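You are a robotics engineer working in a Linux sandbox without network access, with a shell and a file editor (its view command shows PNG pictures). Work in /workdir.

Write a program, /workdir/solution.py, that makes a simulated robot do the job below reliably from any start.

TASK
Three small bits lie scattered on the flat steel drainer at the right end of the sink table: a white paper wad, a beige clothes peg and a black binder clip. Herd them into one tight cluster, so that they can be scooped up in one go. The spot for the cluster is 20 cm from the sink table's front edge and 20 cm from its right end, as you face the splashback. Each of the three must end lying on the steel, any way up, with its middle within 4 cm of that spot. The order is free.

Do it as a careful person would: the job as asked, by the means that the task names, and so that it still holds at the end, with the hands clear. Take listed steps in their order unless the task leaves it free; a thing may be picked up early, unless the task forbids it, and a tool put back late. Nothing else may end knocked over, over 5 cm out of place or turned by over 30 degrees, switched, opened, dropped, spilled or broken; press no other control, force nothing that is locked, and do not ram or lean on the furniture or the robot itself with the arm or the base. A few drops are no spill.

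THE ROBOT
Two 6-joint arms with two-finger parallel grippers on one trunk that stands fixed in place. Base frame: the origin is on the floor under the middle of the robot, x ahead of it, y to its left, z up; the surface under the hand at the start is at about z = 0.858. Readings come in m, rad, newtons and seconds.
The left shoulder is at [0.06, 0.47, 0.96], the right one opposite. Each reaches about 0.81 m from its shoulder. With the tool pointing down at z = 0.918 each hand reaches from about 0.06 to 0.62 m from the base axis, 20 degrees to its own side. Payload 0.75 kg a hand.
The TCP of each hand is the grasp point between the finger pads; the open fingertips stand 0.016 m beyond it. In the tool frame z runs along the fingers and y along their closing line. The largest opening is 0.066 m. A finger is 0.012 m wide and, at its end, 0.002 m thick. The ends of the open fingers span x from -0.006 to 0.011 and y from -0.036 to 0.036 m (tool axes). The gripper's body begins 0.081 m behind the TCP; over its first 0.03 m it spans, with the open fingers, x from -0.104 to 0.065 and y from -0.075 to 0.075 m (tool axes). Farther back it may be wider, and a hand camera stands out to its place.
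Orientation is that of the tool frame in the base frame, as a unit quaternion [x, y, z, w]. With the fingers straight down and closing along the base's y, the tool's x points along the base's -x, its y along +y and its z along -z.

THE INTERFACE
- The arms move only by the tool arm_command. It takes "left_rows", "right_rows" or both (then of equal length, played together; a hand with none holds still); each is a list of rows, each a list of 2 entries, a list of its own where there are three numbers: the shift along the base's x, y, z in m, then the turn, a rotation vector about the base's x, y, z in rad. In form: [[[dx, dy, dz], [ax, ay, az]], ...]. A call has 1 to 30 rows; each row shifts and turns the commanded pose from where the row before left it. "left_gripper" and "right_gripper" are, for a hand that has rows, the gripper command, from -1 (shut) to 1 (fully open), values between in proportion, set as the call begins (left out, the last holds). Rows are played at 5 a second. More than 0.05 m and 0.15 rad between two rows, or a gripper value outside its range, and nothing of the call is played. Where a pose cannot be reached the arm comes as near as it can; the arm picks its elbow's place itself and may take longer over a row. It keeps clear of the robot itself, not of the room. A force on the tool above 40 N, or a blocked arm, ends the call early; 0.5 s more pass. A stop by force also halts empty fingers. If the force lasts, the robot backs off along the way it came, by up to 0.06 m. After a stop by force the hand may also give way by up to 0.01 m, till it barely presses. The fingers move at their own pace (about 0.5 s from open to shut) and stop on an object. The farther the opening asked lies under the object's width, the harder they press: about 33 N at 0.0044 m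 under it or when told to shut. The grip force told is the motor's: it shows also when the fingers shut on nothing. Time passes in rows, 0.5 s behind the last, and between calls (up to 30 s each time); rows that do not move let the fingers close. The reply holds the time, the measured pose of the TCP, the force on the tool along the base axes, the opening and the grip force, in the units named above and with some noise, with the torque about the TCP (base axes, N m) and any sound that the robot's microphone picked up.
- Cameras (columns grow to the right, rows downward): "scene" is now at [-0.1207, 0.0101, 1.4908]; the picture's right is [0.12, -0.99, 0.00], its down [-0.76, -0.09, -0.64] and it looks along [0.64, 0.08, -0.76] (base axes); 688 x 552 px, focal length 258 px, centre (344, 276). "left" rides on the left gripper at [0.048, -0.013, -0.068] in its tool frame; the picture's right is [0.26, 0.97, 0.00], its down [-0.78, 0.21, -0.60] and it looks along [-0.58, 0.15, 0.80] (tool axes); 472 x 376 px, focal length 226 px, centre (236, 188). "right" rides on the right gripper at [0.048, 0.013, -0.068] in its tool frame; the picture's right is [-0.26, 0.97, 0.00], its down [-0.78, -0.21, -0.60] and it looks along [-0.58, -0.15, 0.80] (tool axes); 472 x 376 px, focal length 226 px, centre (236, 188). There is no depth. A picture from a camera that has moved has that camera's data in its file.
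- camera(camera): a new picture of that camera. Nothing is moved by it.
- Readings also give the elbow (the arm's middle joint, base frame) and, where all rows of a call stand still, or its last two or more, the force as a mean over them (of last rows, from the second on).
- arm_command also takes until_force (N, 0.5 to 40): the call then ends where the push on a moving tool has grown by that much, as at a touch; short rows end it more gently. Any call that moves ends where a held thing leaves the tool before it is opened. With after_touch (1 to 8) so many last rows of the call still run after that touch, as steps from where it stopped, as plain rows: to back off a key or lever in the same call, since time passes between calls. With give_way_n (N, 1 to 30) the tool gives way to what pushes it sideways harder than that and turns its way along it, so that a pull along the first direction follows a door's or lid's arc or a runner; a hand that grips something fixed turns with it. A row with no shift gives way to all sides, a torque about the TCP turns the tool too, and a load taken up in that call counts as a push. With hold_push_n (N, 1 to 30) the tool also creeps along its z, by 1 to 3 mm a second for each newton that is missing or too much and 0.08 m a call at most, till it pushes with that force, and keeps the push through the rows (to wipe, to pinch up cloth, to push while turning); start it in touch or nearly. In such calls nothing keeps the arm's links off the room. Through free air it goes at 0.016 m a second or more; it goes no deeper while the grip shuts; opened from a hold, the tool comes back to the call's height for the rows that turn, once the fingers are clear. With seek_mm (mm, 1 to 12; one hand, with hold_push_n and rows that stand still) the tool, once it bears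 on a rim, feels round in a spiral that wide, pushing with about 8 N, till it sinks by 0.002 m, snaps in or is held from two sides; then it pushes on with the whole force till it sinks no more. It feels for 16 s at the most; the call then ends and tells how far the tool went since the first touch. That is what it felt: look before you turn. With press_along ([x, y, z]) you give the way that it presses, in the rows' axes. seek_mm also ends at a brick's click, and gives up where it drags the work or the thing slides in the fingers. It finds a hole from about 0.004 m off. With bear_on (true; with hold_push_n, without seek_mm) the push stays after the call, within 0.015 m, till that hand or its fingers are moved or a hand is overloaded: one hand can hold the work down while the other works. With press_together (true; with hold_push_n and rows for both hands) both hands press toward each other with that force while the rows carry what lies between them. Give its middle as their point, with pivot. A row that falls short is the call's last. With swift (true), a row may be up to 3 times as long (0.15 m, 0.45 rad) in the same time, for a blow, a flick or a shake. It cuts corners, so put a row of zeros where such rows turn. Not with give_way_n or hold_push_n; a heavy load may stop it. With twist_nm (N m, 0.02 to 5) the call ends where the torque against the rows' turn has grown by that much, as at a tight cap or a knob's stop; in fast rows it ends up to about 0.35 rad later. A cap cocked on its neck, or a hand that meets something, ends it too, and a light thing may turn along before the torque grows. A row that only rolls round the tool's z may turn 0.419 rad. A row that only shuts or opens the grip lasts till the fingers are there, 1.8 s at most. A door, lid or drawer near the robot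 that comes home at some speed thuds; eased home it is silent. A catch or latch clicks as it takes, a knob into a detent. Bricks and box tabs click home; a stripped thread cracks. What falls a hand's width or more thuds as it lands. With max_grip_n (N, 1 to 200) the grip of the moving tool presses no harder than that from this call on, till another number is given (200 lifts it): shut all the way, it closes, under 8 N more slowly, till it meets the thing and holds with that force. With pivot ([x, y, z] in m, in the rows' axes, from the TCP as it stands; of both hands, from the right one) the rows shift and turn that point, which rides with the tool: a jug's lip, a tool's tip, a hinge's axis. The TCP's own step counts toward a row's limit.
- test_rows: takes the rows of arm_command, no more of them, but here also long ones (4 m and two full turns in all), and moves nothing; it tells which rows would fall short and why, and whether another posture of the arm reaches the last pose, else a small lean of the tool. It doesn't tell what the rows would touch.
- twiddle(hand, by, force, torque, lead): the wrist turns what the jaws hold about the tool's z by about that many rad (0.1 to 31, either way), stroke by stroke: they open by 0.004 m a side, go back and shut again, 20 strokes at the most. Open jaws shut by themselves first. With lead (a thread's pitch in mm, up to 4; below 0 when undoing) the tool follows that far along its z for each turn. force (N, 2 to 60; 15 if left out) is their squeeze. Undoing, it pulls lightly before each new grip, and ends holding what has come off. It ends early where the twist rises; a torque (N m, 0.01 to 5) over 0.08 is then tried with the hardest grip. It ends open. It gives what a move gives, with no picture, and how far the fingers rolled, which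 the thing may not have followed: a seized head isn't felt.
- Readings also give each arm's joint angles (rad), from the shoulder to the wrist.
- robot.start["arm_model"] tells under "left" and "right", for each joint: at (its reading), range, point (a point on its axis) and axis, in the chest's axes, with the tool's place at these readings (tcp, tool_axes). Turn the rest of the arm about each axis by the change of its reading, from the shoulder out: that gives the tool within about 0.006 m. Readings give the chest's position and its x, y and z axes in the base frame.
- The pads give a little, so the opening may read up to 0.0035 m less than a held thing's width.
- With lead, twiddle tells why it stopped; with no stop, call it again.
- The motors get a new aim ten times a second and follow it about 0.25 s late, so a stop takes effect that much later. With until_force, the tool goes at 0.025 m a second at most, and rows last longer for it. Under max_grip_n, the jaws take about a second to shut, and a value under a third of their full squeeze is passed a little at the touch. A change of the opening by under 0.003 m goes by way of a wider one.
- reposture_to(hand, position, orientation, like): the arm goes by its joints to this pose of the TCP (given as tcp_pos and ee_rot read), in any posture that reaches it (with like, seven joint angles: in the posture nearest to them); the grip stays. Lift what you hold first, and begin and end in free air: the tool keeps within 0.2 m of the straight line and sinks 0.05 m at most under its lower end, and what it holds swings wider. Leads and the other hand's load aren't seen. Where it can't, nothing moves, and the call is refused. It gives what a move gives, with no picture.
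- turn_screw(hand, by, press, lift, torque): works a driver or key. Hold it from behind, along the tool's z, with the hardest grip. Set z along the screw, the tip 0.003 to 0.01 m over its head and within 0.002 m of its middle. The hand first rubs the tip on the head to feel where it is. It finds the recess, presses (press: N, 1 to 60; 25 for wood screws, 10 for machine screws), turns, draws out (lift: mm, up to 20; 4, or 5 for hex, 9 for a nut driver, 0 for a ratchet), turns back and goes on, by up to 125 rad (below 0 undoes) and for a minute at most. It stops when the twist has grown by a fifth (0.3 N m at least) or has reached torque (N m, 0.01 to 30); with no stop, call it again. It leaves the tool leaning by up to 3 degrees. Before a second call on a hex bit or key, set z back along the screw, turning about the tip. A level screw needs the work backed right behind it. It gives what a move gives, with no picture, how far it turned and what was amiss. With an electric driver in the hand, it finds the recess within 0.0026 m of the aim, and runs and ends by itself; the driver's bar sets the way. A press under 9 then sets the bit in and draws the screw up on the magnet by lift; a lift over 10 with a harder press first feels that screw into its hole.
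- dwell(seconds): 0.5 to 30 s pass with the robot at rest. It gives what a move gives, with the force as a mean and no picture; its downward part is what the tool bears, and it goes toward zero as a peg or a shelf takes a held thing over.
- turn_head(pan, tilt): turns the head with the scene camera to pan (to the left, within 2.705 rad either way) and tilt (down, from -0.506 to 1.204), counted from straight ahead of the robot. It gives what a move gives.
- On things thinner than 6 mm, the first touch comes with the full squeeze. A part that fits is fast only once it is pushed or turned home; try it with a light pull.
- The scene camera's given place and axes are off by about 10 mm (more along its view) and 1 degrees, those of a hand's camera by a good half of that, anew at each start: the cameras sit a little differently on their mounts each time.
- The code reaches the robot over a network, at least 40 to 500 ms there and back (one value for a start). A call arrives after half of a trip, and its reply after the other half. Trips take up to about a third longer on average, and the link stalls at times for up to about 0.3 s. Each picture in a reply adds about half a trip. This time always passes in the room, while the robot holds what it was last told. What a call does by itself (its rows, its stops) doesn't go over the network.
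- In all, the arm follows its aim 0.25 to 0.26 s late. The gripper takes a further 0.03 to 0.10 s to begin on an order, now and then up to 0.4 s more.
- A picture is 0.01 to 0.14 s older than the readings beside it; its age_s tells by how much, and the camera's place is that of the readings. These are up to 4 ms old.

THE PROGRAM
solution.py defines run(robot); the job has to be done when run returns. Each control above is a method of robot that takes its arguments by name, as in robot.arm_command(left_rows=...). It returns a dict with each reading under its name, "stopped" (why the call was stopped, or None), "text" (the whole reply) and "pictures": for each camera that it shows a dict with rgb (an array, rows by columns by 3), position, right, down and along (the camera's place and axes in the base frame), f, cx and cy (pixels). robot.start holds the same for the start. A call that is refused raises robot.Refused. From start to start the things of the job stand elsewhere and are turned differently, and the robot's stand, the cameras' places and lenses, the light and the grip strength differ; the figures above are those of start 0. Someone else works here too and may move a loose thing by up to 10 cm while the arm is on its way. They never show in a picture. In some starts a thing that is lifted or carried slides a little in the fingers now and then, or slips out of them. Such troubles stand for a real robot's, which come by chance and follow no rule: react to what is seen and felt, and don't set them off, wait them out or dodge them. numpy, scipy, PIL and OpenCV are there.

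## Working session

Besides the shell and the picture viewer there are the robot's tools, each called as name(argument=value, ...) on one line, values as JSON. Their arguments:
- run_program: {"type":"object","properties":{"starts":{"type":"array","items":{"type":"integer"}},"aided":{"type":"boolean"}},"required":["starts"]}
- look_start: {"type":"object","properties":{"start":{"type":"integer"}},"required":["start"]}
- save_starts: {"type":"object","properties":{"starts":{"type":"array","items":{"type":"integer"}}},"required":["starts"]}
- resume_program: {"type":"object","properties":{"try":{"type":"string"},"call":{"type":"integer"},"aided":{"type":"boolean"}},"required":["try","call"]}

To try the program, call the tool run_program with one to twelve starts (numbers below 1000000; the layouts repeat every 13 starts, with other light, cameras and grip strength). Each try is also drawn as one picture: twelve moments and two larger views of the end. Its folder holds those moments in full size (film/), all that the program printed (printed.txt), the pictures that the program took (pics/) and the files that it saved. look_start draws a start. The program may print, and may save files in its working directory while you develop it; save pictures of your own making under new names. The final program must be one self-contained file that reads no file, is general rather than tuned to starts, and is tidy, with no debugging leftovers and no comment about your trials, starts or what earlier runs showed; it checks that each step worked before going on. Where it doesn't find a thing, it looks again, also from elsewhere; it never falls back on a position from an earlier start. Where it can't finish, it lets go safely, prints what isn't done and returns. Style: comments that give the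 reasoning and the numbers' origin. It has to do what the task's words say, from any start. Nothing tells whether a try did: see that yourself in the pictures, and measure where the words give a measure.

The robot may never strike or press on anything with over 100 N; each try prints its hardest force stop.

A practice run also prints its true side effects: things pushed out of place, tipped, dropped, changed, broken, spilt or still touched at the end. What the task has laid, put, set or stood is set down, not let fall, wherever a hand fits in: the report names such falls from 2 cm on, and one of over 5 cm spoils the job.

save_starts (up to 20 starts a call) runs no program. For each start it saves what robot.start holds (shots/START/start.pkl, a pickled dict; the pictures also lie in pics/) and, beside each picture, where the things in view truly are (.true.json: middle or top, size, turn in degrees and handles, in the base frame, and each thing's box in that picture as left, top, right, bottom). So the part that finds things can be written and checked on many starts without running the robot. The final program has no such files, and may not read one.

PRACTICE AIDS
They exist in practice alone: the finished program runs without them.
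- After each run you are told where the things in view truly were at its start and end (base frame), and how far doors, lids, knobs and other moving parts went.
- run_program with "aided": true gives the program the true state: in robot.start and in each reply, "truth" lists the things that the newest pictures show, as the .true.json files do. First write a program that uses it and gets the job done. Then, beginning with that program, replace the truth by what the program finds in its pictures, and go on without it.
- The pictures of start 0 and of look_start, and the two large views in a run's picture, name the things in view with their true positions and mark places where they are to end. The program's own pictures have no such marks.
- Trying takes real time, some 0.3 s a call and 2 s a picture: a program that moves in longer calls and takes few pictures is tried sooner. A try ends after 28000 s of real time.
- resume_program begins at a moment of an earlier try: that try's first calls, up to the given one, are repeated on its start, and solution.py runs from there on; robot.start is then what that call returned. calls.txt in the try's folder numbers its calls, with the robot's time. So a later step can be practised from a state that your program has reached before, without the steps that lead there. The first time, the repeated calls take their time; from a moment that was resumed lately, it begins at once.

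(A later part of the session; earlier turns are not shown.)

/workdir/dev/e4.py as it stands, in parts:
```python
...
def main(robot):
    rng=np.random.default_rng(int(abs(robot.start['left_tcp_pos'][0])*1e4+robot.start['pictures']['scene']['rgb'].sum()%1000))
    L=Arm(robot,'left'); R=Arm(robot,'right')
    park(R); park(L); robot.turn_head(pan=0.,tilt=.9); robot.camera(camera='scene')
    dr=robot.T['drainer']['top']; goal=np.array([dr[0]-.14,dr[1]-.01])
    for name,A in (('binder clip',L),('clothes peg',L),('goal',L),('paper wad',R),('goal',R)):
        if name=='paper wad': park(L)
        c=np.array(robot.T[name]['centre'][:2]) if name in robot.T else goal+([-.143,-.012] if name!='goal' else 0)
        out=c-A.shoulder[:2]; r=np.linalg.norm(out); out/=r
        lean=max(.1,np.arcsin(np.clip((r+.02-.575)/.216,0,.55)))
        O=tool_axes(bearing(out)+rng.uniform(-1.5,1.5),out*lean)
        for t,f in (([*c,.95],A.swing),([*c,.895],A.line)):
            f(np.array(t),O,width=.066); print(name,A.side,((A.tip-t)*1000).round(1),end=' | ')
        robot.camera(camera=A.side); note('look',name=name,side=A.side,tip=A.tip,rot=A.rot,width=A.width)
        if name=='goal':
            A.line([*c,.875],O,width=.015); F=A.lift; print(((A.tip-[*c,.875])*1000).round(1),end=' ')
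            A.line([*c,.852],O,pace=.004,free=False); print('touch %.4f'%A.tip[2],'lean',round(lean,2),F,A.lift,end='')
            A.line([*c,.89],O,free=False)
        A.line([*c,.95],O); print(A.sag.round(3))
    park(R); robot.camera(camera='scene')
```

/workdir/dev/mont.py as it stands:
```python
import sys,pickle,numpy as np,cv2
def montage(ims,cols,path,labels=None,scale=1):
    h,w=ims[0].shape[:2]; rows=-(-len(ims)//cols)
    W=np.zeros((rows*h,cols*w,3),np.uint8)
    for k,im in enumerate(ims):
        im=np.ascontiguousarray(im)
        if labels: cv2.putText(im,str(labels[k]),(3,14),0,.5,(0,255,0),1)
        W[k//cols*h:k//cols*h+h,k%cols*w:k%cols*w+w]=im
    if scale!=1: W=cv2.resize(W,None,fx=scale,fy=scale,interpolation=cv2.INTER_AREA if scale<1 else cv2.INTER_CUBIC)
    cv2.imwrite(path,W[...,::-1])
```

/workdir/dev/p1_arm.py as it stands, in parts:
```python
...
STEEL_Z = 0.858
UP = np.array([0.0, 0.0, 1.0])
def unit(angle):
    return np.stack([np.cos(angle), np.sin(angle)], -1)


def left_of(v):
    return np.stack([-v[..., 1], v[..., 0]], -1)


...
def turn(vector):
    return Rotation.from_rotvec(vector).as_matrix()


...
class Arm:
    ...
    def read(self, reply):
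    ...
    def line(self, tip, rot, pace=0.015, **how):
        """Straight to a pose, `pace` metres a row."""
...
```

View /workdir/pics/v.png

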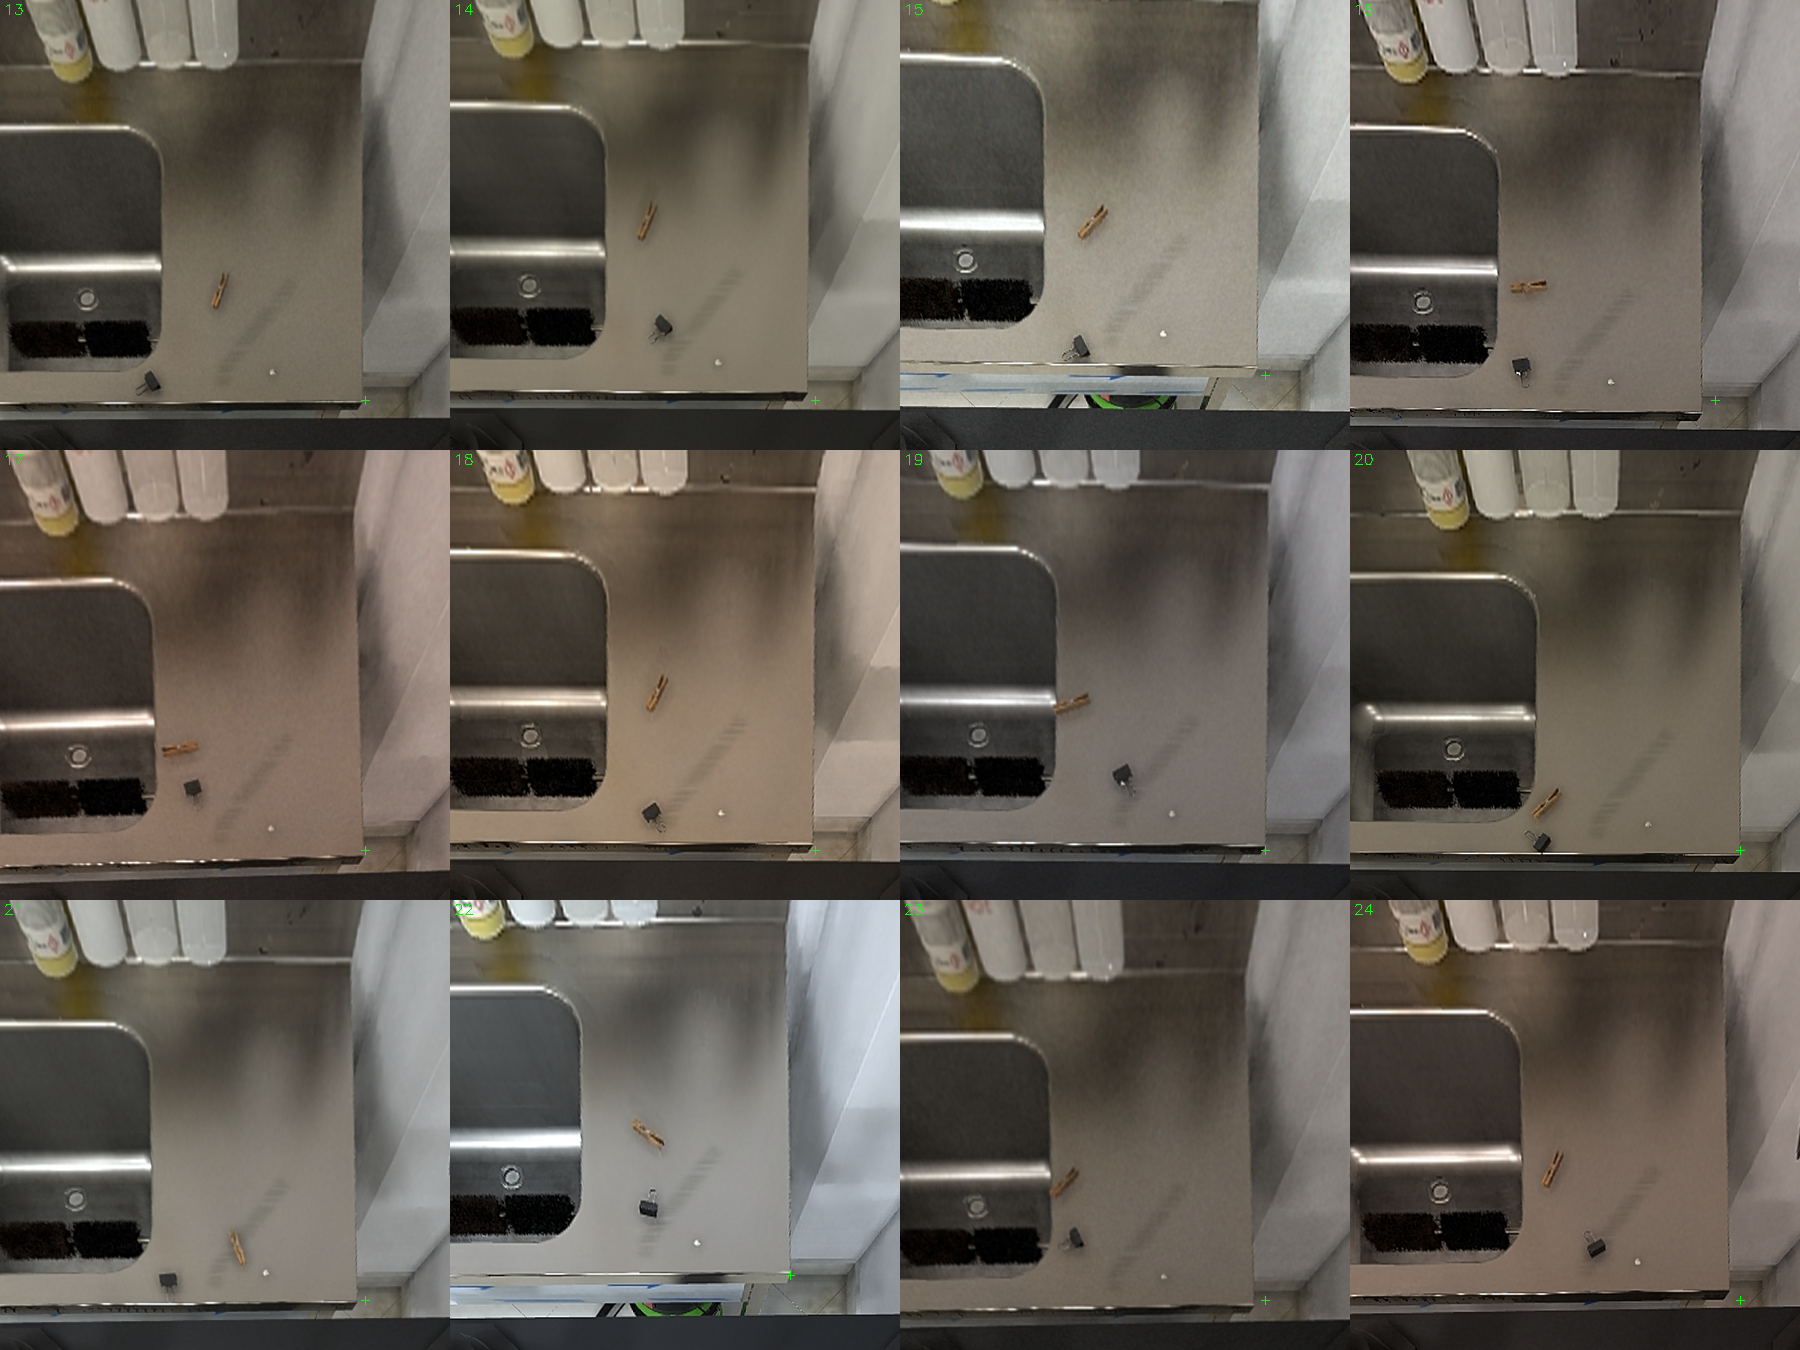

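```bash
cd /workdir; cat > dev/a9.py <<'E'
import sys,pickle; sys.path.insert(0,'dev')
from mont import *
ims=[];lab=[]
for st in (13,15,19,20,21,23):
    L=pickle.load(open(f'runs/006_start{st}/log.pkl','rb'))
    for i,r in enumerate(L):
        if r['call']=='note' and r['name']!='goal':
            ims.append(L[i-1]['pictures'][r['side']]['rgb']); lab.append(f"{st} {r['name']}")
montage(ims,6,'pics/v.png',lab,.68)
E
python3 dev/a9.py
```

```text
(no output)
```

View /workdir/pics/v.png

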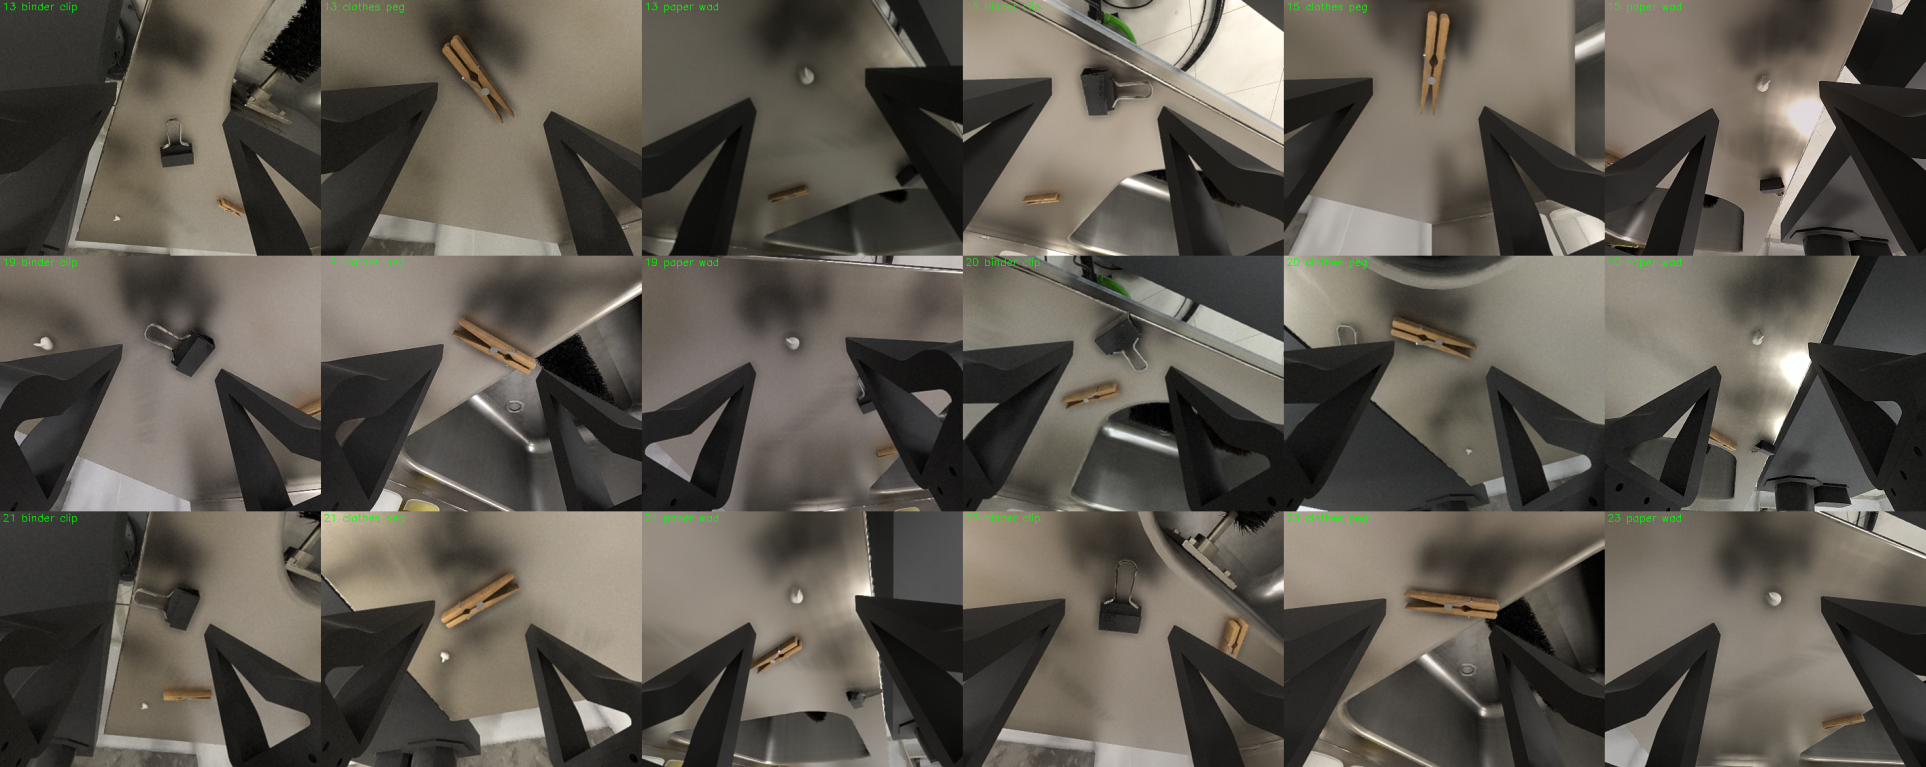

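```bash
cd /workdir; cat > dev/a10.py <<'E'
import sys,pickle; sys.path.insert(0,'dev')
from mont import *
def rect(p,c,half=.05,s=.00033,z=.866,yaw=0):
    a=np.arange(half,-half,-s); U,V=np.meshgrid(a,a,indexing='ij')
    X=c[0]+U*np.cos(yaw)-V*np.sin(yaw); Y=c[1]+U*np.sin(yaw)+V*np.cos(yaw)
    d=np.stack([X,Y,np.full_like(X,z)],-1)-p['position']; zz=d@p['along']
    return cv2.remap(p['rgb'],(p['cx']-.5+p['f']*(d@p['right'])/zz).astype('f4'),(p['cy']-.5+p['f']*(d@p['down'])/zz).astype('f4'),cv2.INTER_CUBIC)
ims=[];lab=[]
for st in range(13,25):
    L=pickle.load(open(f'runs/006_start{st}/log.pkl','rb'))
    for i,r in enumerate(L):
        if r['call']=='note' and r['name']=='binder clip':
            t=[t for t in L[i-1]['truth'] if t['name']=='binder clip'][0]; p=L[i-1]['pictures'][r['side']]
            yaw=np.radians(t['yaw']+90); d=p['position']-t['centre']; 
            im=rect(p,t['centre'],yaw=yaw); im=np.clip(255*(im/255.)**.7,0,255).astype('u1')
            ims.append(im); lab.append(f"{st} up {(d[0]*np.cos(yaw)+d[1]*np.sin(yaw))/d[2]:.2f} left {(-d[0]*np.sin(yaw)+d[1]*np.cos(yaw))/d[2]:.2f}")
montage(ims,6,'pics/v.png',lab)
E
python3 dev/a10.py
```

```text
(no output)
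```

View /workdir/pics/v.png

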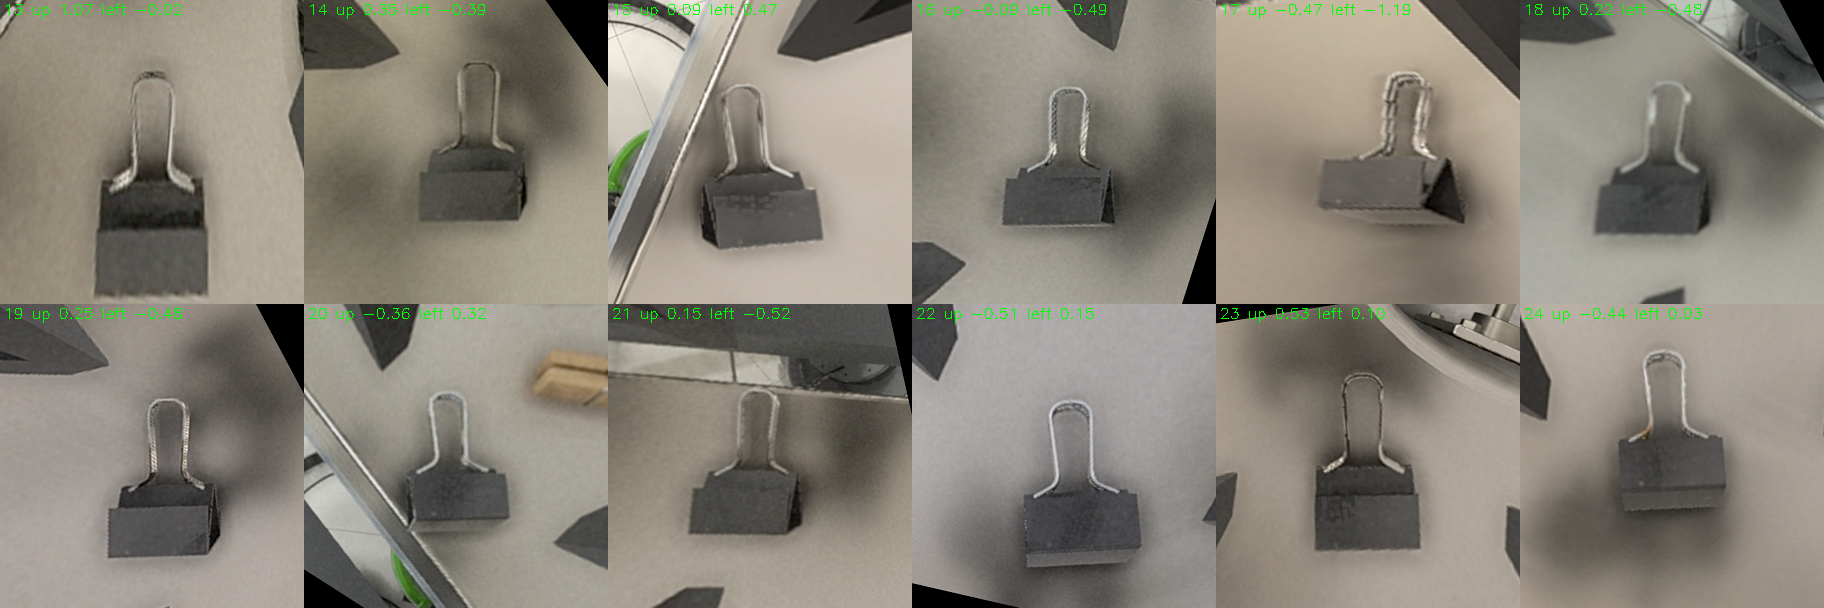

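```bash
cd /workdir; cat > dev/a11.py <<'E'
import sys,pickle; sys.path.insert(0,'dev')
from mont import *
ims=[]
for st,h in ((15,'left'),(19,'right')):
    L=pickle.load(open(f'runs/006_start{st}/log.pkl','rb'))
    P=[r['pictures'][h]['rgb'] for r in L if h in r.get('pictures',{})]
    m=np.max(P,0)
    if h=='right': m=m[:,::-1]
    m=cv2.resize(np.clip(m*1.5,0,255).astype('u1'),None,fx=2,fy=2,interpolation=cv2.INTER_CUBIC)
    for x in range(0,472,20): cv2.line(m,(2*x,0),(2*x,751),(0,160,0) if x%100 else (255,0,0),1)
    for y in range(0,376,20): cv2.line(m,(0,2*y),(943,2*y),(0,160,0) if y%100 else (255,0,0),1)
    ims.append(m)
montage(ims,2,'pics/v.png')
E
python3 dev/a11.py
```

```text
(no output)
```

View /workdir/pics/v.png

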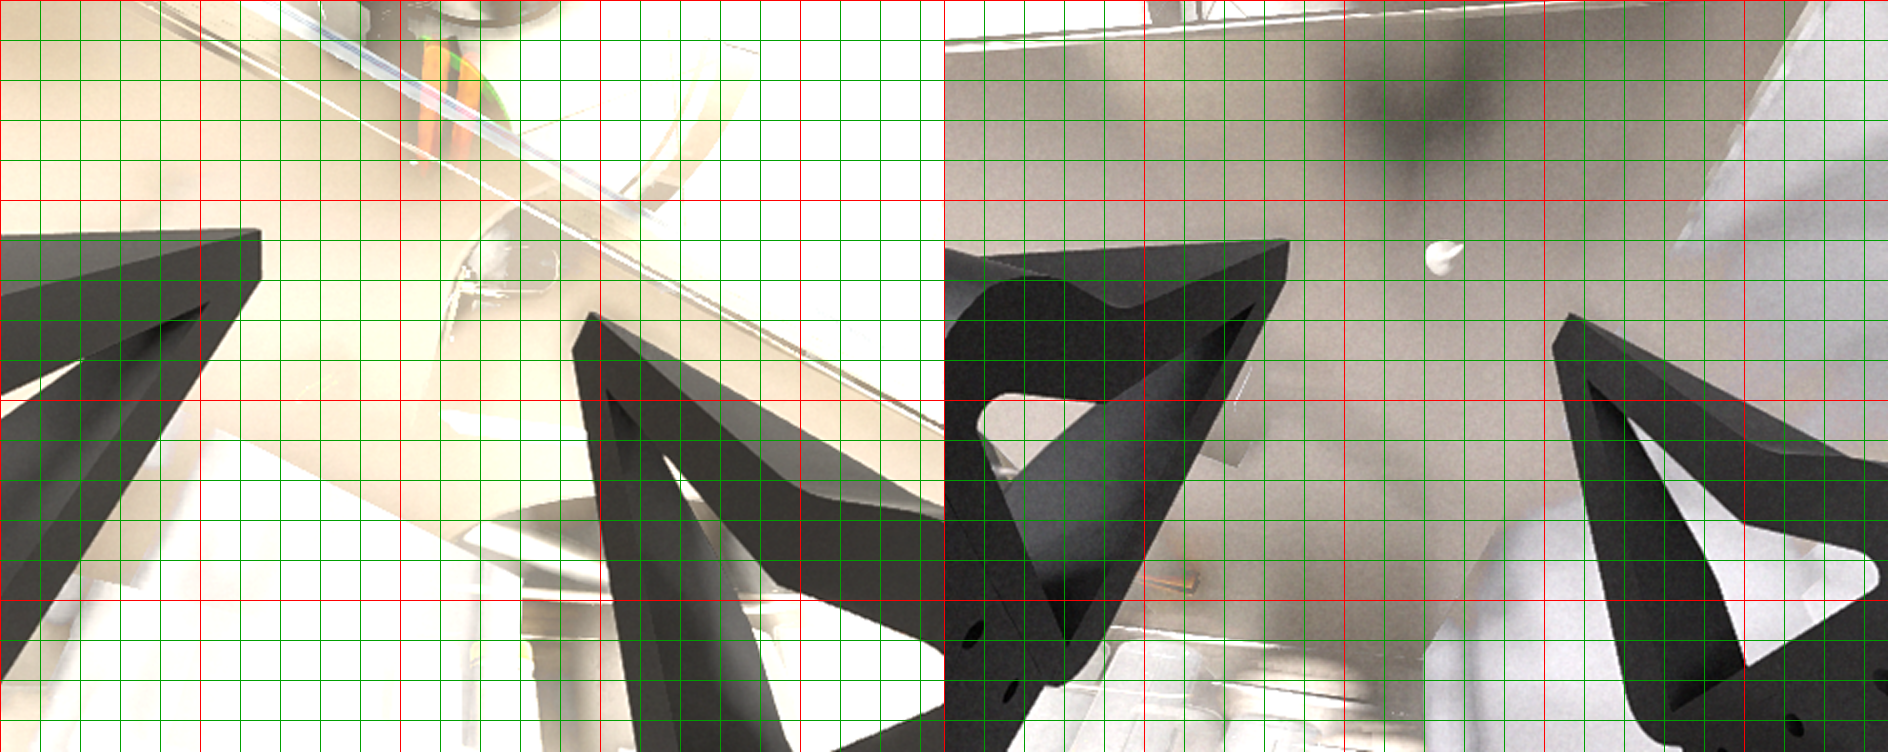

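```bash
cd /workdir; cat > dev/p2_see.py <<'E'


class View:
    """A picture and its camera. Brightness is kept as its logarithm, so that contrasts do not depend on the light."""

    def __init__(self, picture):
        self.log = cv2.GaussianBlur(np.log(picture["rgb"].astype(np.float32) + 8), (0, 0), 0.7)
        self.origin = np.array(picture["position"], float)
        self.axes = np.array([picture["right"], picture["down"], picture["along"]], float)
        self.focal = picture["f"]
        self.centre = np.array([picture["cx"], picture["cy"]]) - 0.5
        self.hidden = np.zeros(self.log.shape[:2], np.float32)

    def pixel(self, points):
        seen = (points - self.origin) @ self.axes.T
        return self.centre + self.focal * seen[..., :2] / np.maximum(seen[..., 2:], 1e-3)

    def sample(self, image, pixels, outside=None):
        flat = pixels.reshape(-1, pixels.shape[-2], 2).astype(np.float32)
        border = dict(borderMode=cv2.BORDER_REPLICATE) if outside is None else dict(borderValue=outside)
        values = cv2.remap(image, flat, None, cv2.INTER_LINEAR, **border)
        return values.reshape(pixels.shape[:-1] + image.shape[2:])

    def on_steel(self, xy, height=0.0):
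        return self.pixel(np.concatenate([xy, np.full(xy.shape[:-1] + (1,), STEEL_Z + height)], -1))

    def to_steel(self, pixels):
        rays = np.concatenate([(pixels - self.centre) / self.focal, np.ones(pixels.shape[:-1] + (1,))], -1) @ self.axes
        return self.origin[:2] + rays[..., :2] * (STEEL_Z - self.origin[2]) / rays[..., 2:]


def grid(first, second):
    return np.stack(np.meshgrid(first, second, indexing="ij"), -1)


class Table:
    """The sink table's top. Its own coordinates: (from the front edge, from the right end)."""

    SPOT = np.array([0.20, 0.20])
    # The basin's front right corner, its back rim and its corner radius, as measured in top views of the table.
    BASIN, BASIN_BACK, BASIN_RADIUS = np.array([0.065, 0.41]), 0.575, 0.08
    DEPTH = 0.70
    # Straight stretches of the outline: from, to, and the direction in which the steel lies.
    EDGES = [((0.0, 0.02), (0.0, 0.62), (1, 0)), ((0.02, 0.0), (0.62, 0.0), (0, 1)),
             ((0.15, BASIN[1]), (0.48, BASIN[1]), (0, -1)), ((BASIN[0], 0.50), (BASIN[0], 0.66), (-1, 0))]

    def __init__(self, corner, yaw):
        self.corner, self.yaw = np.array(corner), yaw
        self.axes = np.array([unit(yaw), left_of(unit(yaw))])
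        self.spot = self.to_base(self.SPOT)

    def to_base(self, own):
        return self.corner + own @ self.axes

    def to_own(self, xy):
        return (xy - self.corner) @ self.axes.T

    def room(self, xy):
        """How far points lie inside the steel, from its edges and from the basin; negative off it."""
        u, v = np.moveaxis(self.to_own(xy), -1, 0)
        r = self.BASIN_RADIUS
        du, dv = np.maximum(self.BASIN[0] + r - u, u - self.BASIN_BACK + r), self.BASIN[1] + r - v
        basin = np.hypot(np.maximum(du, 0), np.maximum(dv, 0)) + np.minimum(np.maximum(du, dv), 0) - r
        return np.minimum.reduce([u, v, basin, self.DEPTH - u])

    @classmethod
    def outline(cls):
        """Points every 2 cm along the edges, and the inward direction at each."""
        points = [np.linspace(a, b, int(np.hypot(*np.subtract(b, a)) / 0.02) + 1) for a, b, _ in cls.EDGES]
        inward = [np.tile(edge[2], (len(p), 1)) for edge, p in zip(cls.EDGES, points)]
        return np.concatenate(points), np.concatenate(inward).astype(float)

    @classmethod
    def roughly(cls, view):
        """Slide the outline over a top view: edges on it, plain steel just inside it."""
        cell = 0.003
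        points, inward = cls.outline()
        near = points[:, 0] < 0.45    # farther back the camera's error stretches the view too much
        cells = grid(np.arange(0.0, 1.0, cell), np.arange(-0.5, 0.7, cell))
        best = (-np.inf, None)
        for yaw in np.radians(np.arange(-10, 11, 2)):
            frame = cls((0, 0), yaw)
            top = view.sample(view.log, view.on_steel(frame.to_base(cells)))
            score = 0
            for axis in (0, 1):
                slope = ndimage.gaussian_filter(top, (1, 1, 0), order=(1 - axis, axis, 0))
                edge = np.minimum(np.abs(slope).max(-1) / 0.02, 1)
                on, beside = np.zeros((2, 170, 240), np.float32)
                for p, n in zip(points[near], inward[near]):
                    if n[axis]:
                        on[tuple(np.round(p / cell).astype(int))] += 1
                        for gap in (0.015, 0.025, 0.035):
                            beside[tuple(np.round((p + gap * n) / cell).astype(int))] += 1 / 3
                score = score + cv2.matchTemplate(edge, on - beside, cv2.TM_CCORR)
            at = np.unravel_index(score.argmax(), score.shape)
            if score[at] > best[0]:
                best = (score[at], cls(frame.to_base(cells[at]), yaw))
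        return best[1]

    @classmethod
    def find(cls, view):
        """Fit the outline to a scene picture and correct the view's tilt and height by it. None if it does not fit."""
        table = cls.roughly(view)
        points, inward = cls.outline()
        origin, axes = view.origin.copy(), view.axes.copy()
        across, along = np.arange(0.022, -0.016, -0.001), np.linspace(-0.01, 0.01, 7)
        strips = (points[:, None, None] + across[:, None, None] * inward[:, None, None]
                  + along[:, None] * left_of(inward)[:, None, None])
        fit = np.array([*table.corner, table.yaw, 0.0, 0.0, 0.0])

        def adopt(fit):
            view.axes, view.origin = axes @ turn([fit[3], fit[4], 0]).T, origin + fit[5] * UP
            return cls(fit[:2], fit[2])

        for _ in range(3):
            # Walking outwards over the plain steel, the first marked change is the edge, whatever lies beyond it.
            profile = view.sample(view.log, view.on_steel(table.to_base(strips))).mean(2)
            slope = np.abs(ndimage.gaussian_filter1d(profile, 1.2, axis=1, order=1)).max(-1)
            marked = (slope > np.maximum(0.006, 0.25 * slope.max(1, keepdims=True))) & (slope > np.roll(slope, -1, 1))
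            found = marked.any(1)
            pixels = view.on_steel(table.to_base(points + across[marked.argmax(1), None] * inward))[found]

            def misses(fit):
                # The camera is known to about 1 degree and 1 cm; an edge is found to about 1.5 mm.
                off = adopt(fit).to_own(view.to_steel(pixels)) - points[found]
                return np.append((off * inward[found]).sum(1) / 0.0015, fit[3:] / [0.017, 0.017, 0.012])

            fit = optimize.least_squares(misses, fit, loss="cauchy", x_scale=0.01).x
            table = adopt(fit)
        good = np.zeros(len(points), bool)
        good[found] = np.abs(misses(fit)[:-3]) < 2.5
        table.dbg = (good, misses(fit), fit, pixels, found)
        return table if min(good[inward[:, 0] > 0].mean(), good[inward[:, 1] > 0].mean(), good.mean()) > 0.5 else None
E
cat > dev/load.py <<'E'
import sys,pickle,glob,time; sys.path.insert(0,'dev')
from mont import *
for f in sorted(glob.glob('dev/p[0-9]_*.py')): exec(compile(open(f).read(),f,'exec'))
np.set_printoptions(suppress=True,linewidth=200,precision=4)
E
cat > dev/t2.py <<'E'
exec(open('dev/load.py').read())
ims=[];acc=[]
for st in range(13,25):
    L=pickle.load(open(f'runs/006_start{st}/log.pkl','rb'))
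    r=[r for r in L if r['call']=='camera'][0]; v=View(r['pictures']['scene'])
    dr=[t for t in r['truth'] if t['name']=='drainer'][0]['top']
    t0=time.time(); T0=Table.roughly(v); t1=time.time(); T=Table.find(v)
    if T is None: print(st,'none',T0.corner); continue
    good,m,fit,px,found=T.dbg; pts,inw=Table.outline(); m=m[:-3]*1.5
    print(st,'%.2f'%(t1-t0),'rough',((T0.corner-T.corner)*1000).round(),'corner err',((T.corner-[dr[0]-.34,dr[1]-.21])*1000).round(1),'deg',np.degrees(fit[2:5]).round(1),'dz %.0f'%(fit[5]*1000),'good %.2f'%good.mean(),[np.median(m[(inw[found]==n).all(1)]).round(1).item() for n in([1,0],[0,1],[0,-1],[-1,0])])
    g=grid(np.arange(.75,-.05,-.001),np.arange(.7,-.05,-.001))
    im=v.sample(r['pictures']['scene']['rgb'],v.on_steel(T.to_base(g))); acc.append(im/im[400:600,350:600].mean())
m=np.clip(np.mean(acc,0)*130,0,255).astype('u1')
e=np.abs(T.room(T.to_base(g)))<.0006; e&=(np.indices(e.shape).sum(0)//4%3==0); m2=m.copy(); m2[e]=(0,255,0)
montage([m,m2],2,'pics/v.png')
E
python3 dev/t2.py
```

```text
13 0.34 rough [-9. -8.] corner err [ 0.7 11.2] deg [-0.2  0.7  0. ] dz 14 good 0.89 [0.1, 0.2, -0.1, -0.0]
14 0.31 rough [ 6. -3.] corner err [10.2 14.5] deg [-0.4 -0.   0.9] dz 17 good 0.88 [0.0, 0.0, 0.0, 0.1]
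15 0.30 rough [27. -4.] corner err [-4.1 19.1] deg [-0.4 -0.6  1.1] dz -14 good 0.81 [0.6, -0.0, 0.1, 3.0]
16 0.32 rough [-4.  0.] corner err [-16.3  26.9] deg [-0.5 -0.2 -0.6] dz -1 good 0.92 [-0.0, -0.1, 0.0, 0.2]
17 0.31 rough [  4. -17.] corner err [-15.5  17.2] deg [1.3 1.  0.2] dz 3 good 0.88 [0.1, 0.1, 0.2, 0.1]
18 0.30 rough [  9. -17.] corner err [ 4.  16.9] deg [-0.5  0.7  0.6] dz 1 good 0.88 [0.9, -0.1, 0.0, 1.1]
19 0.31 rough [20. -5.] corner err [-7.4  8.4] deg [-0.7  0.1  0.7] dz -10 good 0.88 [0.1, 0.1, -0.1, 0.9]
20 0.30 rough [ -3. -27.] corner err [-4.8 22.9] deg [-0.8  1.6 -0.5] dz -1 good 0.88 [0.3, 0.0, 0.1, 1.2]
21 0.30 rough [-7. -2.] corner err [-0.8 19.5] deg [ 0.6  0.2 -0.1] dz 4 good 0.91 [-0.0, 0.1, 0.2, 0.1]
22 0.31 rough [ 4. -8.] corner err [1.1 8.6] deg [0.4 0.4 0.1] dz -8 good 0.90 [0.8, 0.2, -0.0, 2.7]
23 0.30 rough [-2. -5.] corner err [ 1.3 20.9] deg [ 1.1  0.1 -0.3] dz 12 good 0.85 [0.8, 0.3, 0.1, -0.1]
24 0.30 rough [ 11. -14.] corner err [17.2 32.3] deg [0.8 0.7 0.2] dz 3 good 0.91 [0.0, -0.0, -0.0, 0.0]
```

View /workdir/pics/v.png

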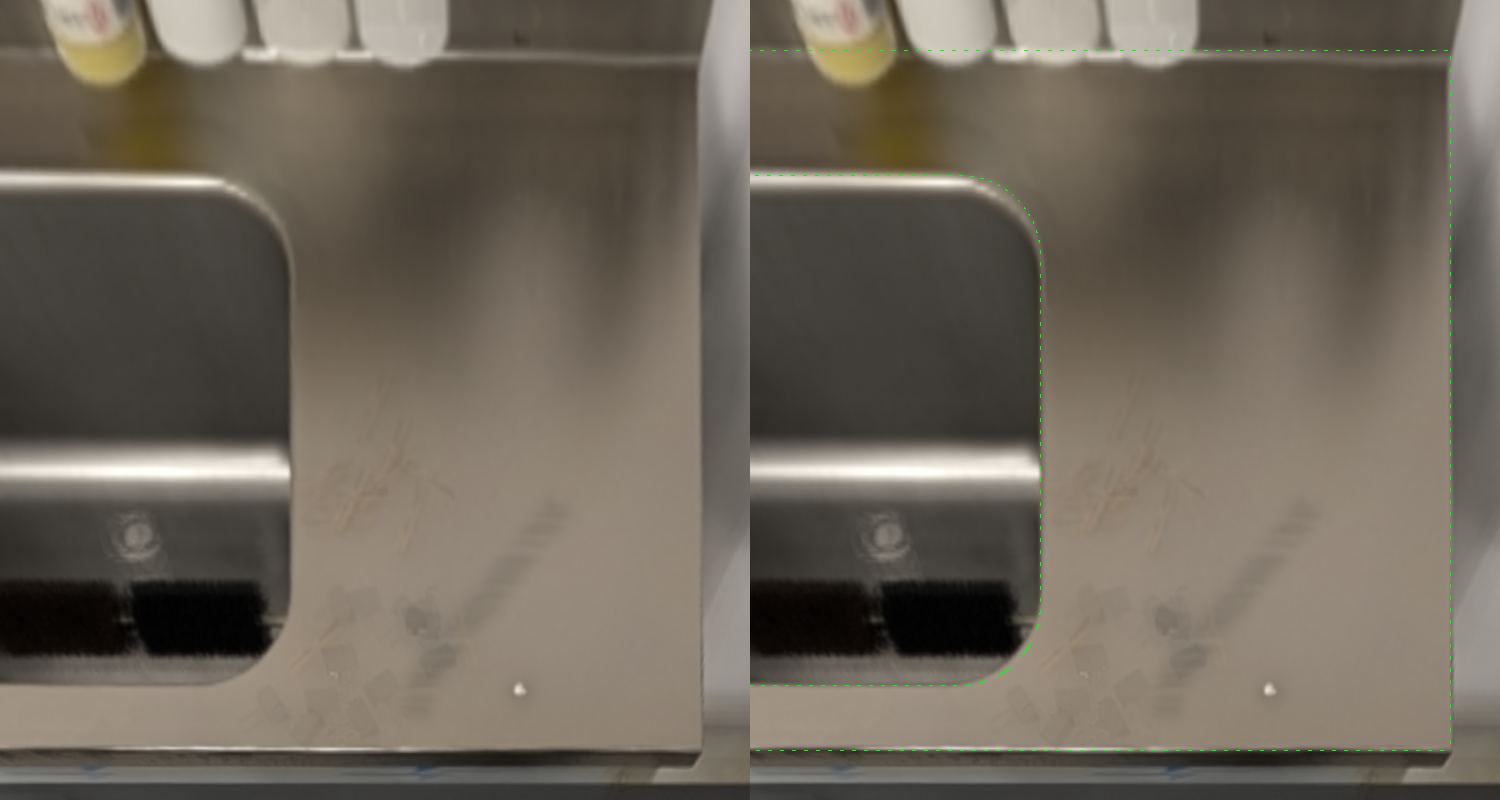

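```bash
cd /workdir; cat > dev/p3_bits.py <<'E'


def box(x, y, z):
    return np.array([[a, b, c] for a in x for b in y for c in z])


class Bit:
    """One of the three things: its middle on the steel and the direction of its long axis."""

    def __init__(self, xy, yaw, score):
        self.xy, self.yaw, self.score = np.array(xy), yaw, score

    @classmethod
    def place(cls, points, xy, yaw):
        return xy + points[..., :1] * unit(yaw) + points[..., 1:2] * left_of(unit(yaw))

    @classmethod
    def seen_at(cls, view, points, xy, yaw):
        """Where raised points of the thing show on the steel's plane, relative to its middle."""
        height = view.origin[2] - STEEL_Z
        spread = height / (height - points[:, 2:])
        return view.origin[:2] + (cls.place(points, xy, yaw) - view.origin[:2]) * spread - xy

    @classmethod
    def silhouette(cls, view, xy, yaw):
        """Points all round the outline of the thing's body as this camera sees it, and the outward direction at each."""
        hull = cv2.convexHull(cls.seen_at(view, cls.BODY, xy, yaw).astype(np.float32))[:, 0].astype(float)
        sides = np.roll(hull, -1, 0) - hull
        lengths = np.linalg.norm(sides, axis=1)
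        ends = np.cumsum(lengths)
        way = (np.arange(32) + 0.5) / 32 * ends[-1]
        i = np.searchsorted(ends, way)
        tangent = sides[i] / lengths[i, None]
        return hull[i] + tangent * (way - ends[i] + lengths[i])[:, None], -left_of(tangent)

    @classmethod
    def contrast(cls, top, field, yaw, full):
        """Share of the outline along which `field` drops sharply outwards; the steel's reflections are all blurred."""
        points, outward = cls.silhouette(top.view, top.centre, yaw)
        return sum(np.clip((top.at(field, p - top.blur * n) - top.at(field, p + top.blur * n)) / full, -0.5, 1)
                   for p, n in zip(points, outward)) / len(points)

    @classmethod
    def find(cls, view, table, centre, radius, others=()):
        """The best match within `radius` of `centre`, apart from the things in `others`; None if it is a poor one."""
        best = cls(centre, 0.0, 0.0)
        for cell, reach, yaws in ((0.002, radius, cls.YAWS), (0.001, 0.012, cls.YAWS), (0.0005, 0.004, cls.FINE_YAWS)):
            top = TopView(view, best.xy, reach, cell)
            allowed = (table.room(top.places) > cls.MARGIN) & (top.at(top.hidden, (0, 0)) < 0.5)
            for other in others:
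                allowed &= other.gap_to(top.places) > 0.002
            yaws = yaws + (best.yaw if yaws is cls.FINE_YAWS else 0)
            scores = np.array([np.where(allowed, cls.match(top, yaw), -1) for yaw in yaws])
            k, i, j = np.unravel_index(scores.argmax(), scores.shape)
            best = cls(top.places[i, j], yaws[k], scores[k, i, j])
        return best if best.score > cls.SURE else None

    def discs(self):
        return self.place(self.DISCS, self.xy, self.yaw), self.DISCS[:, 2]

    def gap_to(self, points):
        centres, radii = self.discs()
        return (np.linalg.norm(points[..., None, :] - centres, axis=-1) - radii).min(-1)


class Peg(Bit):
    name = "clothes peg"
    BODY = box((-0.036, 0.036), (-0.006, 0.006), (0.0, 0.010))
    DISCS = np.array([[x, 0, 0.0065] for x in np.linspace(-0.03, 0.03, 9)])
    YAWS, FINE_YAWS = np.radians(np.arange(0, 180, 6)), np.radians(np.arange(-4, 5, 2))
    MARGIN, SURE = -0.01, 0.0

    @classmethod
    def match(cls, top, yaw):
        return cls.contrast(top, top.orange, yaw, 0.6)


class Clip(Bit):
    name = "binder clip"
    # x runs from the black body to the wire handles, which lie flat at half its height.
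    BODY = np.vstack([box((-0.0265,), (-0.016, 0.016), (0.001, 0.016)), box((-0.010,), (-0.016, 0.016), (0.015,)),
                      box((-0.006,), (-0.016, 0.016), (0.005,))])
    WIRE = np.array([[x, y, 0.007] for x in np.linspace(0.002, 0.023, 6) for y in (-0.006, 0.006)] + [[0.026, 0, 0.007]])
    DISCS = np.array([[-0.016, y, 0.012] for y in (-0.007, 0.007)] + [[x, 0, 0.007] for x in (0.0, 0.01, 0.02)])
    YAWS, FINE_YAWS = np.radians(np.arange(0, 360, 10)), np.radians(np.arange(-6, 7, 3))
    MARGIN, SURE = -0.01, 0.0

    @classmethod
    def match(cls, top, yaw):
        wire = sum(top.at(top.lines, p) for p in cls.seen_at(top.view, cls.WIRE, top.centre, yaw)) / len(cls.WIRE)
        return 0.75 * cls.contrast(top, top.dark, yaw, 0.4) + 0.25 * wire


class Wad(Bit):
    name = "paper wad"
    DISCS = np.array([[0, 0, 0.0075]])
    YAWS, FINE_YAWS = np.zeros(1), np.zeros(1)
    MARGIN, SURE = 0.008, 0.0

    @classmethod
    def match(cls, top, yaw):
        """A spot that is whiter than the steel on nearly every side; edges and glare are not."""
        middle = cls.seen_at(top.view, np.array([[0, 0, 0.006]]), top.centre, 0.0)[0]
        around = unit(np.arange(12) * np.pi / 6)
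        inner = sum(top.at(top.white, middle + r * d) for d in around for r in (0.002, 0.004)) / 24
        ring = np.sort([top.at(top.white, middle + 0.012 * d) for d in around], axis=0)
        return inner - ring[-3:].mean(0)


class TopView:
    """A square of the steel's plane as seen from above, for sliding shapes over it."""

    BORDER = 0.06    # the longest bit reaches this far from its middle, with its height seen aslant

    def __init__(self, view, centre, reach, cell):
        self.view, self.centre, self.cell = view, np.array(centre), cell
        self.border, half = round(self.BORDER / cell), round(reach / cell)
        steps = np.arange(-half - self.border, half + self.border + 1) * cell
        self.size = 2 * half + 1
        everywhere = self.centre + grid(steps, steps)
        self.places = self.at(everywhere, (0, 0))
        pixels = view.on_steel(everywhere)
        log = view.sample(view.log, pixels)
        self.hidden = view.sample(view.hidden, pixels, outside=1.0)
        # An edge is smeared over about a pixel to either side.
        self.blur = max(0.002, 1.4 * np.linalg.norm(view.origin - [*centre, STEEL_Z]) / view.focal)
        self.orange, self.white, self.dark = log[..., 0] - log[..., 2], log[..., 2], -log.mean(-1)
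        smooth = lambda image, sigma: cv2.GaussianBlur(image, (0, 0), sigma / cell)
        self.lines = np.minimum(smooth(np.abs(self.dark - smooth(self.dark, self.blur)), 0.001) / 0.06, 1)

    def at(self, field, offset):
        """The field's values at this offset from every candidate place."""
        i, j = self.border + round(offset[0] / self.cell), self.border + round(offset[1] / self.cell)
        i, j = min(max(i, 0), 2 * self.border), min(max(j, 0), 2 * self.border)
        return field[i:i + self.size, j:j + self.size]
E
cat > dev/t3.py <<'E'
exec(open('dev/load.py').read())
E={}
for st in range(13,25):
    L=pickle.load(open(f'runs/006_start{st}/log.pkl','rb'))
    for r in [r for r in L if r['call']=='camera' and 'scene' in r['pictures']]:
        v=View(r['pictures']['scene']); tr={t['name']:t for t in r['truth']}
        dr=tr['drainer']['top']; T=Table.find(v); tr.setdefault('paper wad',dict(centre=[dr[0]-.283,dr[1]-.022],yaw=0))
        t0=time.time(); found=[]; s=f'{st} '
        for K in (Peg,Clip,Wad):
            b=K.find(v,T,T.to_base(np.array([.3,.28])),.3,found); found.append(b)
            e=(T.to_own(b.xy)-(np.array(tr[K.name]['centre'][:2])-[dr[0]-.34,dr[1]-.21]))*1000; E.setdefault(K.name,[]).append(e)
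            dy=np.degrees(b.yaw-T.yaw)-tr[K.name]['yaw']-(90 if K is Clip else 0); m=180 if K is Peg else 360
            s+=f'{K.__name__} {e.round(1)} {(dy+m/2)%m-m/2:4.0f} s={b.score:.2f} | '
        print(s,'%.1fs'%(time.time()-t0))
for k,e in E.items(): print(k,np.median(e,0),np.std(e,0))
E
python3 dev/t3.py
```

```text
13 Peg [-0.5 -9.2]    0 s=0.38 | Clip [-1.  -8.9]   -1 s=0.97 | Wad [ 2.3 -4.8]    0 s=0.36 |  0.4s
13 Peg [-0.5 -9.3]    2 s=0.40 | Clip [-1.9 -9.8]    5 s=0.86 | Wad [ 1.8 -5.3]    0 s=0.37 |  0.3s
14 Peg [-1.3 -9.7]    0 s=0.37 | Clip [ -1.6 -10.3]    4 s=0.89 | Wad [ 0.7 -6.7]    0 s=0.33 |  0.3s
14 Peg [-1.8 -9.7]    0 s=0.38 | Clip [-1.1 -9.7]    4 s=0.90 | Wad [ 0.7 -6.6]    0 s=0.32 |  0.4s
15 Peg [-6.3 -8.3]   -1 s=0.45 | Clip [-3.5 -9.4]    6 s=0.94 | Wad [-2.3 -6.7]  108 s=0.34 |  0.4s
15 Peg [-5.3 -8.3]   -1 s=0.46 | Clip [ -3.  -10.6]    3 s=0.95 | Wad [-1.8 -7.3]    0 s=0.34 |  0.4s
16 Peg [-2.  -8.9]    0 s=0.54 | Clip [-1.6 -9.8]    3 s=0.90 | Wad [-0.7 -6.4]  108 s=0.38 |  0.4s
16 Peg [-1.4 -8.4]    0 s=0.54 | Clip [-1.5 -9. ]    3 s=0.90 | Wad [-0.3 -6.1]    0 s=0.37 |  0.4s
17 Peg [ -0.7 -10.7]    2 s=0.45 | Clip [31.8 -1.2]  178 s=0.81 | Wad [ 1.7 -6. ]  107 s=0.31 |  0.4s
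17 Peg [ -0.2 -10.1]    2 s=0.45 | Clip [-0.4 -9.4]   -0 s=0.81 | Wad [ 1.6 -5.8]   -1 s=0.33 |  0.3s
18 Peg [-3.8 -8.1]    1 s=0.47 | Clip [ -1.8 -10.8]   -1 s=0.89 | Wad [ 0.4 -6.7]    1 s=0.32 |  0.3s
18 Peg [-1.2 -9.6]    0 s=0.48 | Clip [ -1.7 -10.7]   -2 s=0.89 | Wad [ 0.3 -6.6]    0 s=0.32 |  0.3s
19 Peg [-1.7 -9.4]   -1 s=0.39 | Clip [-1.4 -9.7]   -2 s=0.86 | Wad [ 1.2 -5.9]    1 s=0.32 |  0.4s
19 Peg [-2.5 -8.9]    1 s=0.39 | Clip [-1.4 -9.4]   -2 s=0.87 | Wad [ 1.  -5.5]    1 s=0.33 |  0.3s
20 Peg [-2.4 -8.7]    1 s=0.56 | Clip [-19.8 -37.5]  180 s=0.94 | Wad [-0.7 -6.3]  109 s=0.27 |  0.4s
20 Peg [-1.9 -9.3]    1 s=0.56 | Clip [-19.3 -38. ]  180 s=0.94 | Wad [-0.2 -6.3]    1 s=0.28 |  0.3s
21 Peg [ 0. -9.]    1 s=0.35 | Clip [ -1.  -10.5]    1 s=0.87 | Wad [ 0.9 -5.9]  107 s=0.36 |  0.3s
21 Peg [ 0.5 -8.9]    1 s=0.35 | Clip [ -1. -11.]    1 s=0.85 | Wad [ 0.9 -5.8]   -1 s=0.36 |  0.3s
22 Peg [-6.  -8.3]   -2 s=0.43 | Clip [-4.1 -8.3]    7 s=0.95 | Wad [-3.7 -5.7]  108 s=0.32 |  0.4s
23 Peg [-4.5 -7. ]   -3 s=0.39 | Clip [-2.7 -7.6]    5 s=0.87 | Wad [ 1.  -5.8]   -1 s=0.31 |  0.4s
23 Peg [-4.6 -7.1]   -3 s=0.38 | Clip [-2.8 -8.3]    5 s=0.85 | Wad [ 1.1 -6. ]   -1 s=0.30 |  0.4s
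24 Peg [ -0.6 -10.8]    0 s=0.57 | Clip [-1.1 -9.3]    3 s=0.90 | Wad [-0.8 -7.3]   -1 s=0.42 |  0.4s
24 Peg [  0.2 -10.9]    0 s=0.57 | Clip [ -1.1 -11.2]   -3 s=0.89 | Wad [-0.6 -7.8]   -1 s=0.42 |  0.3s
clothes peg [-1.6776 -8.9639] [1.9734 1.    ]
binder clip [-1.5979 -9.7306] [8.7955 8.2371]
paper wad [ 0.6575 -6.1367] [1.4067 0.6649]
```

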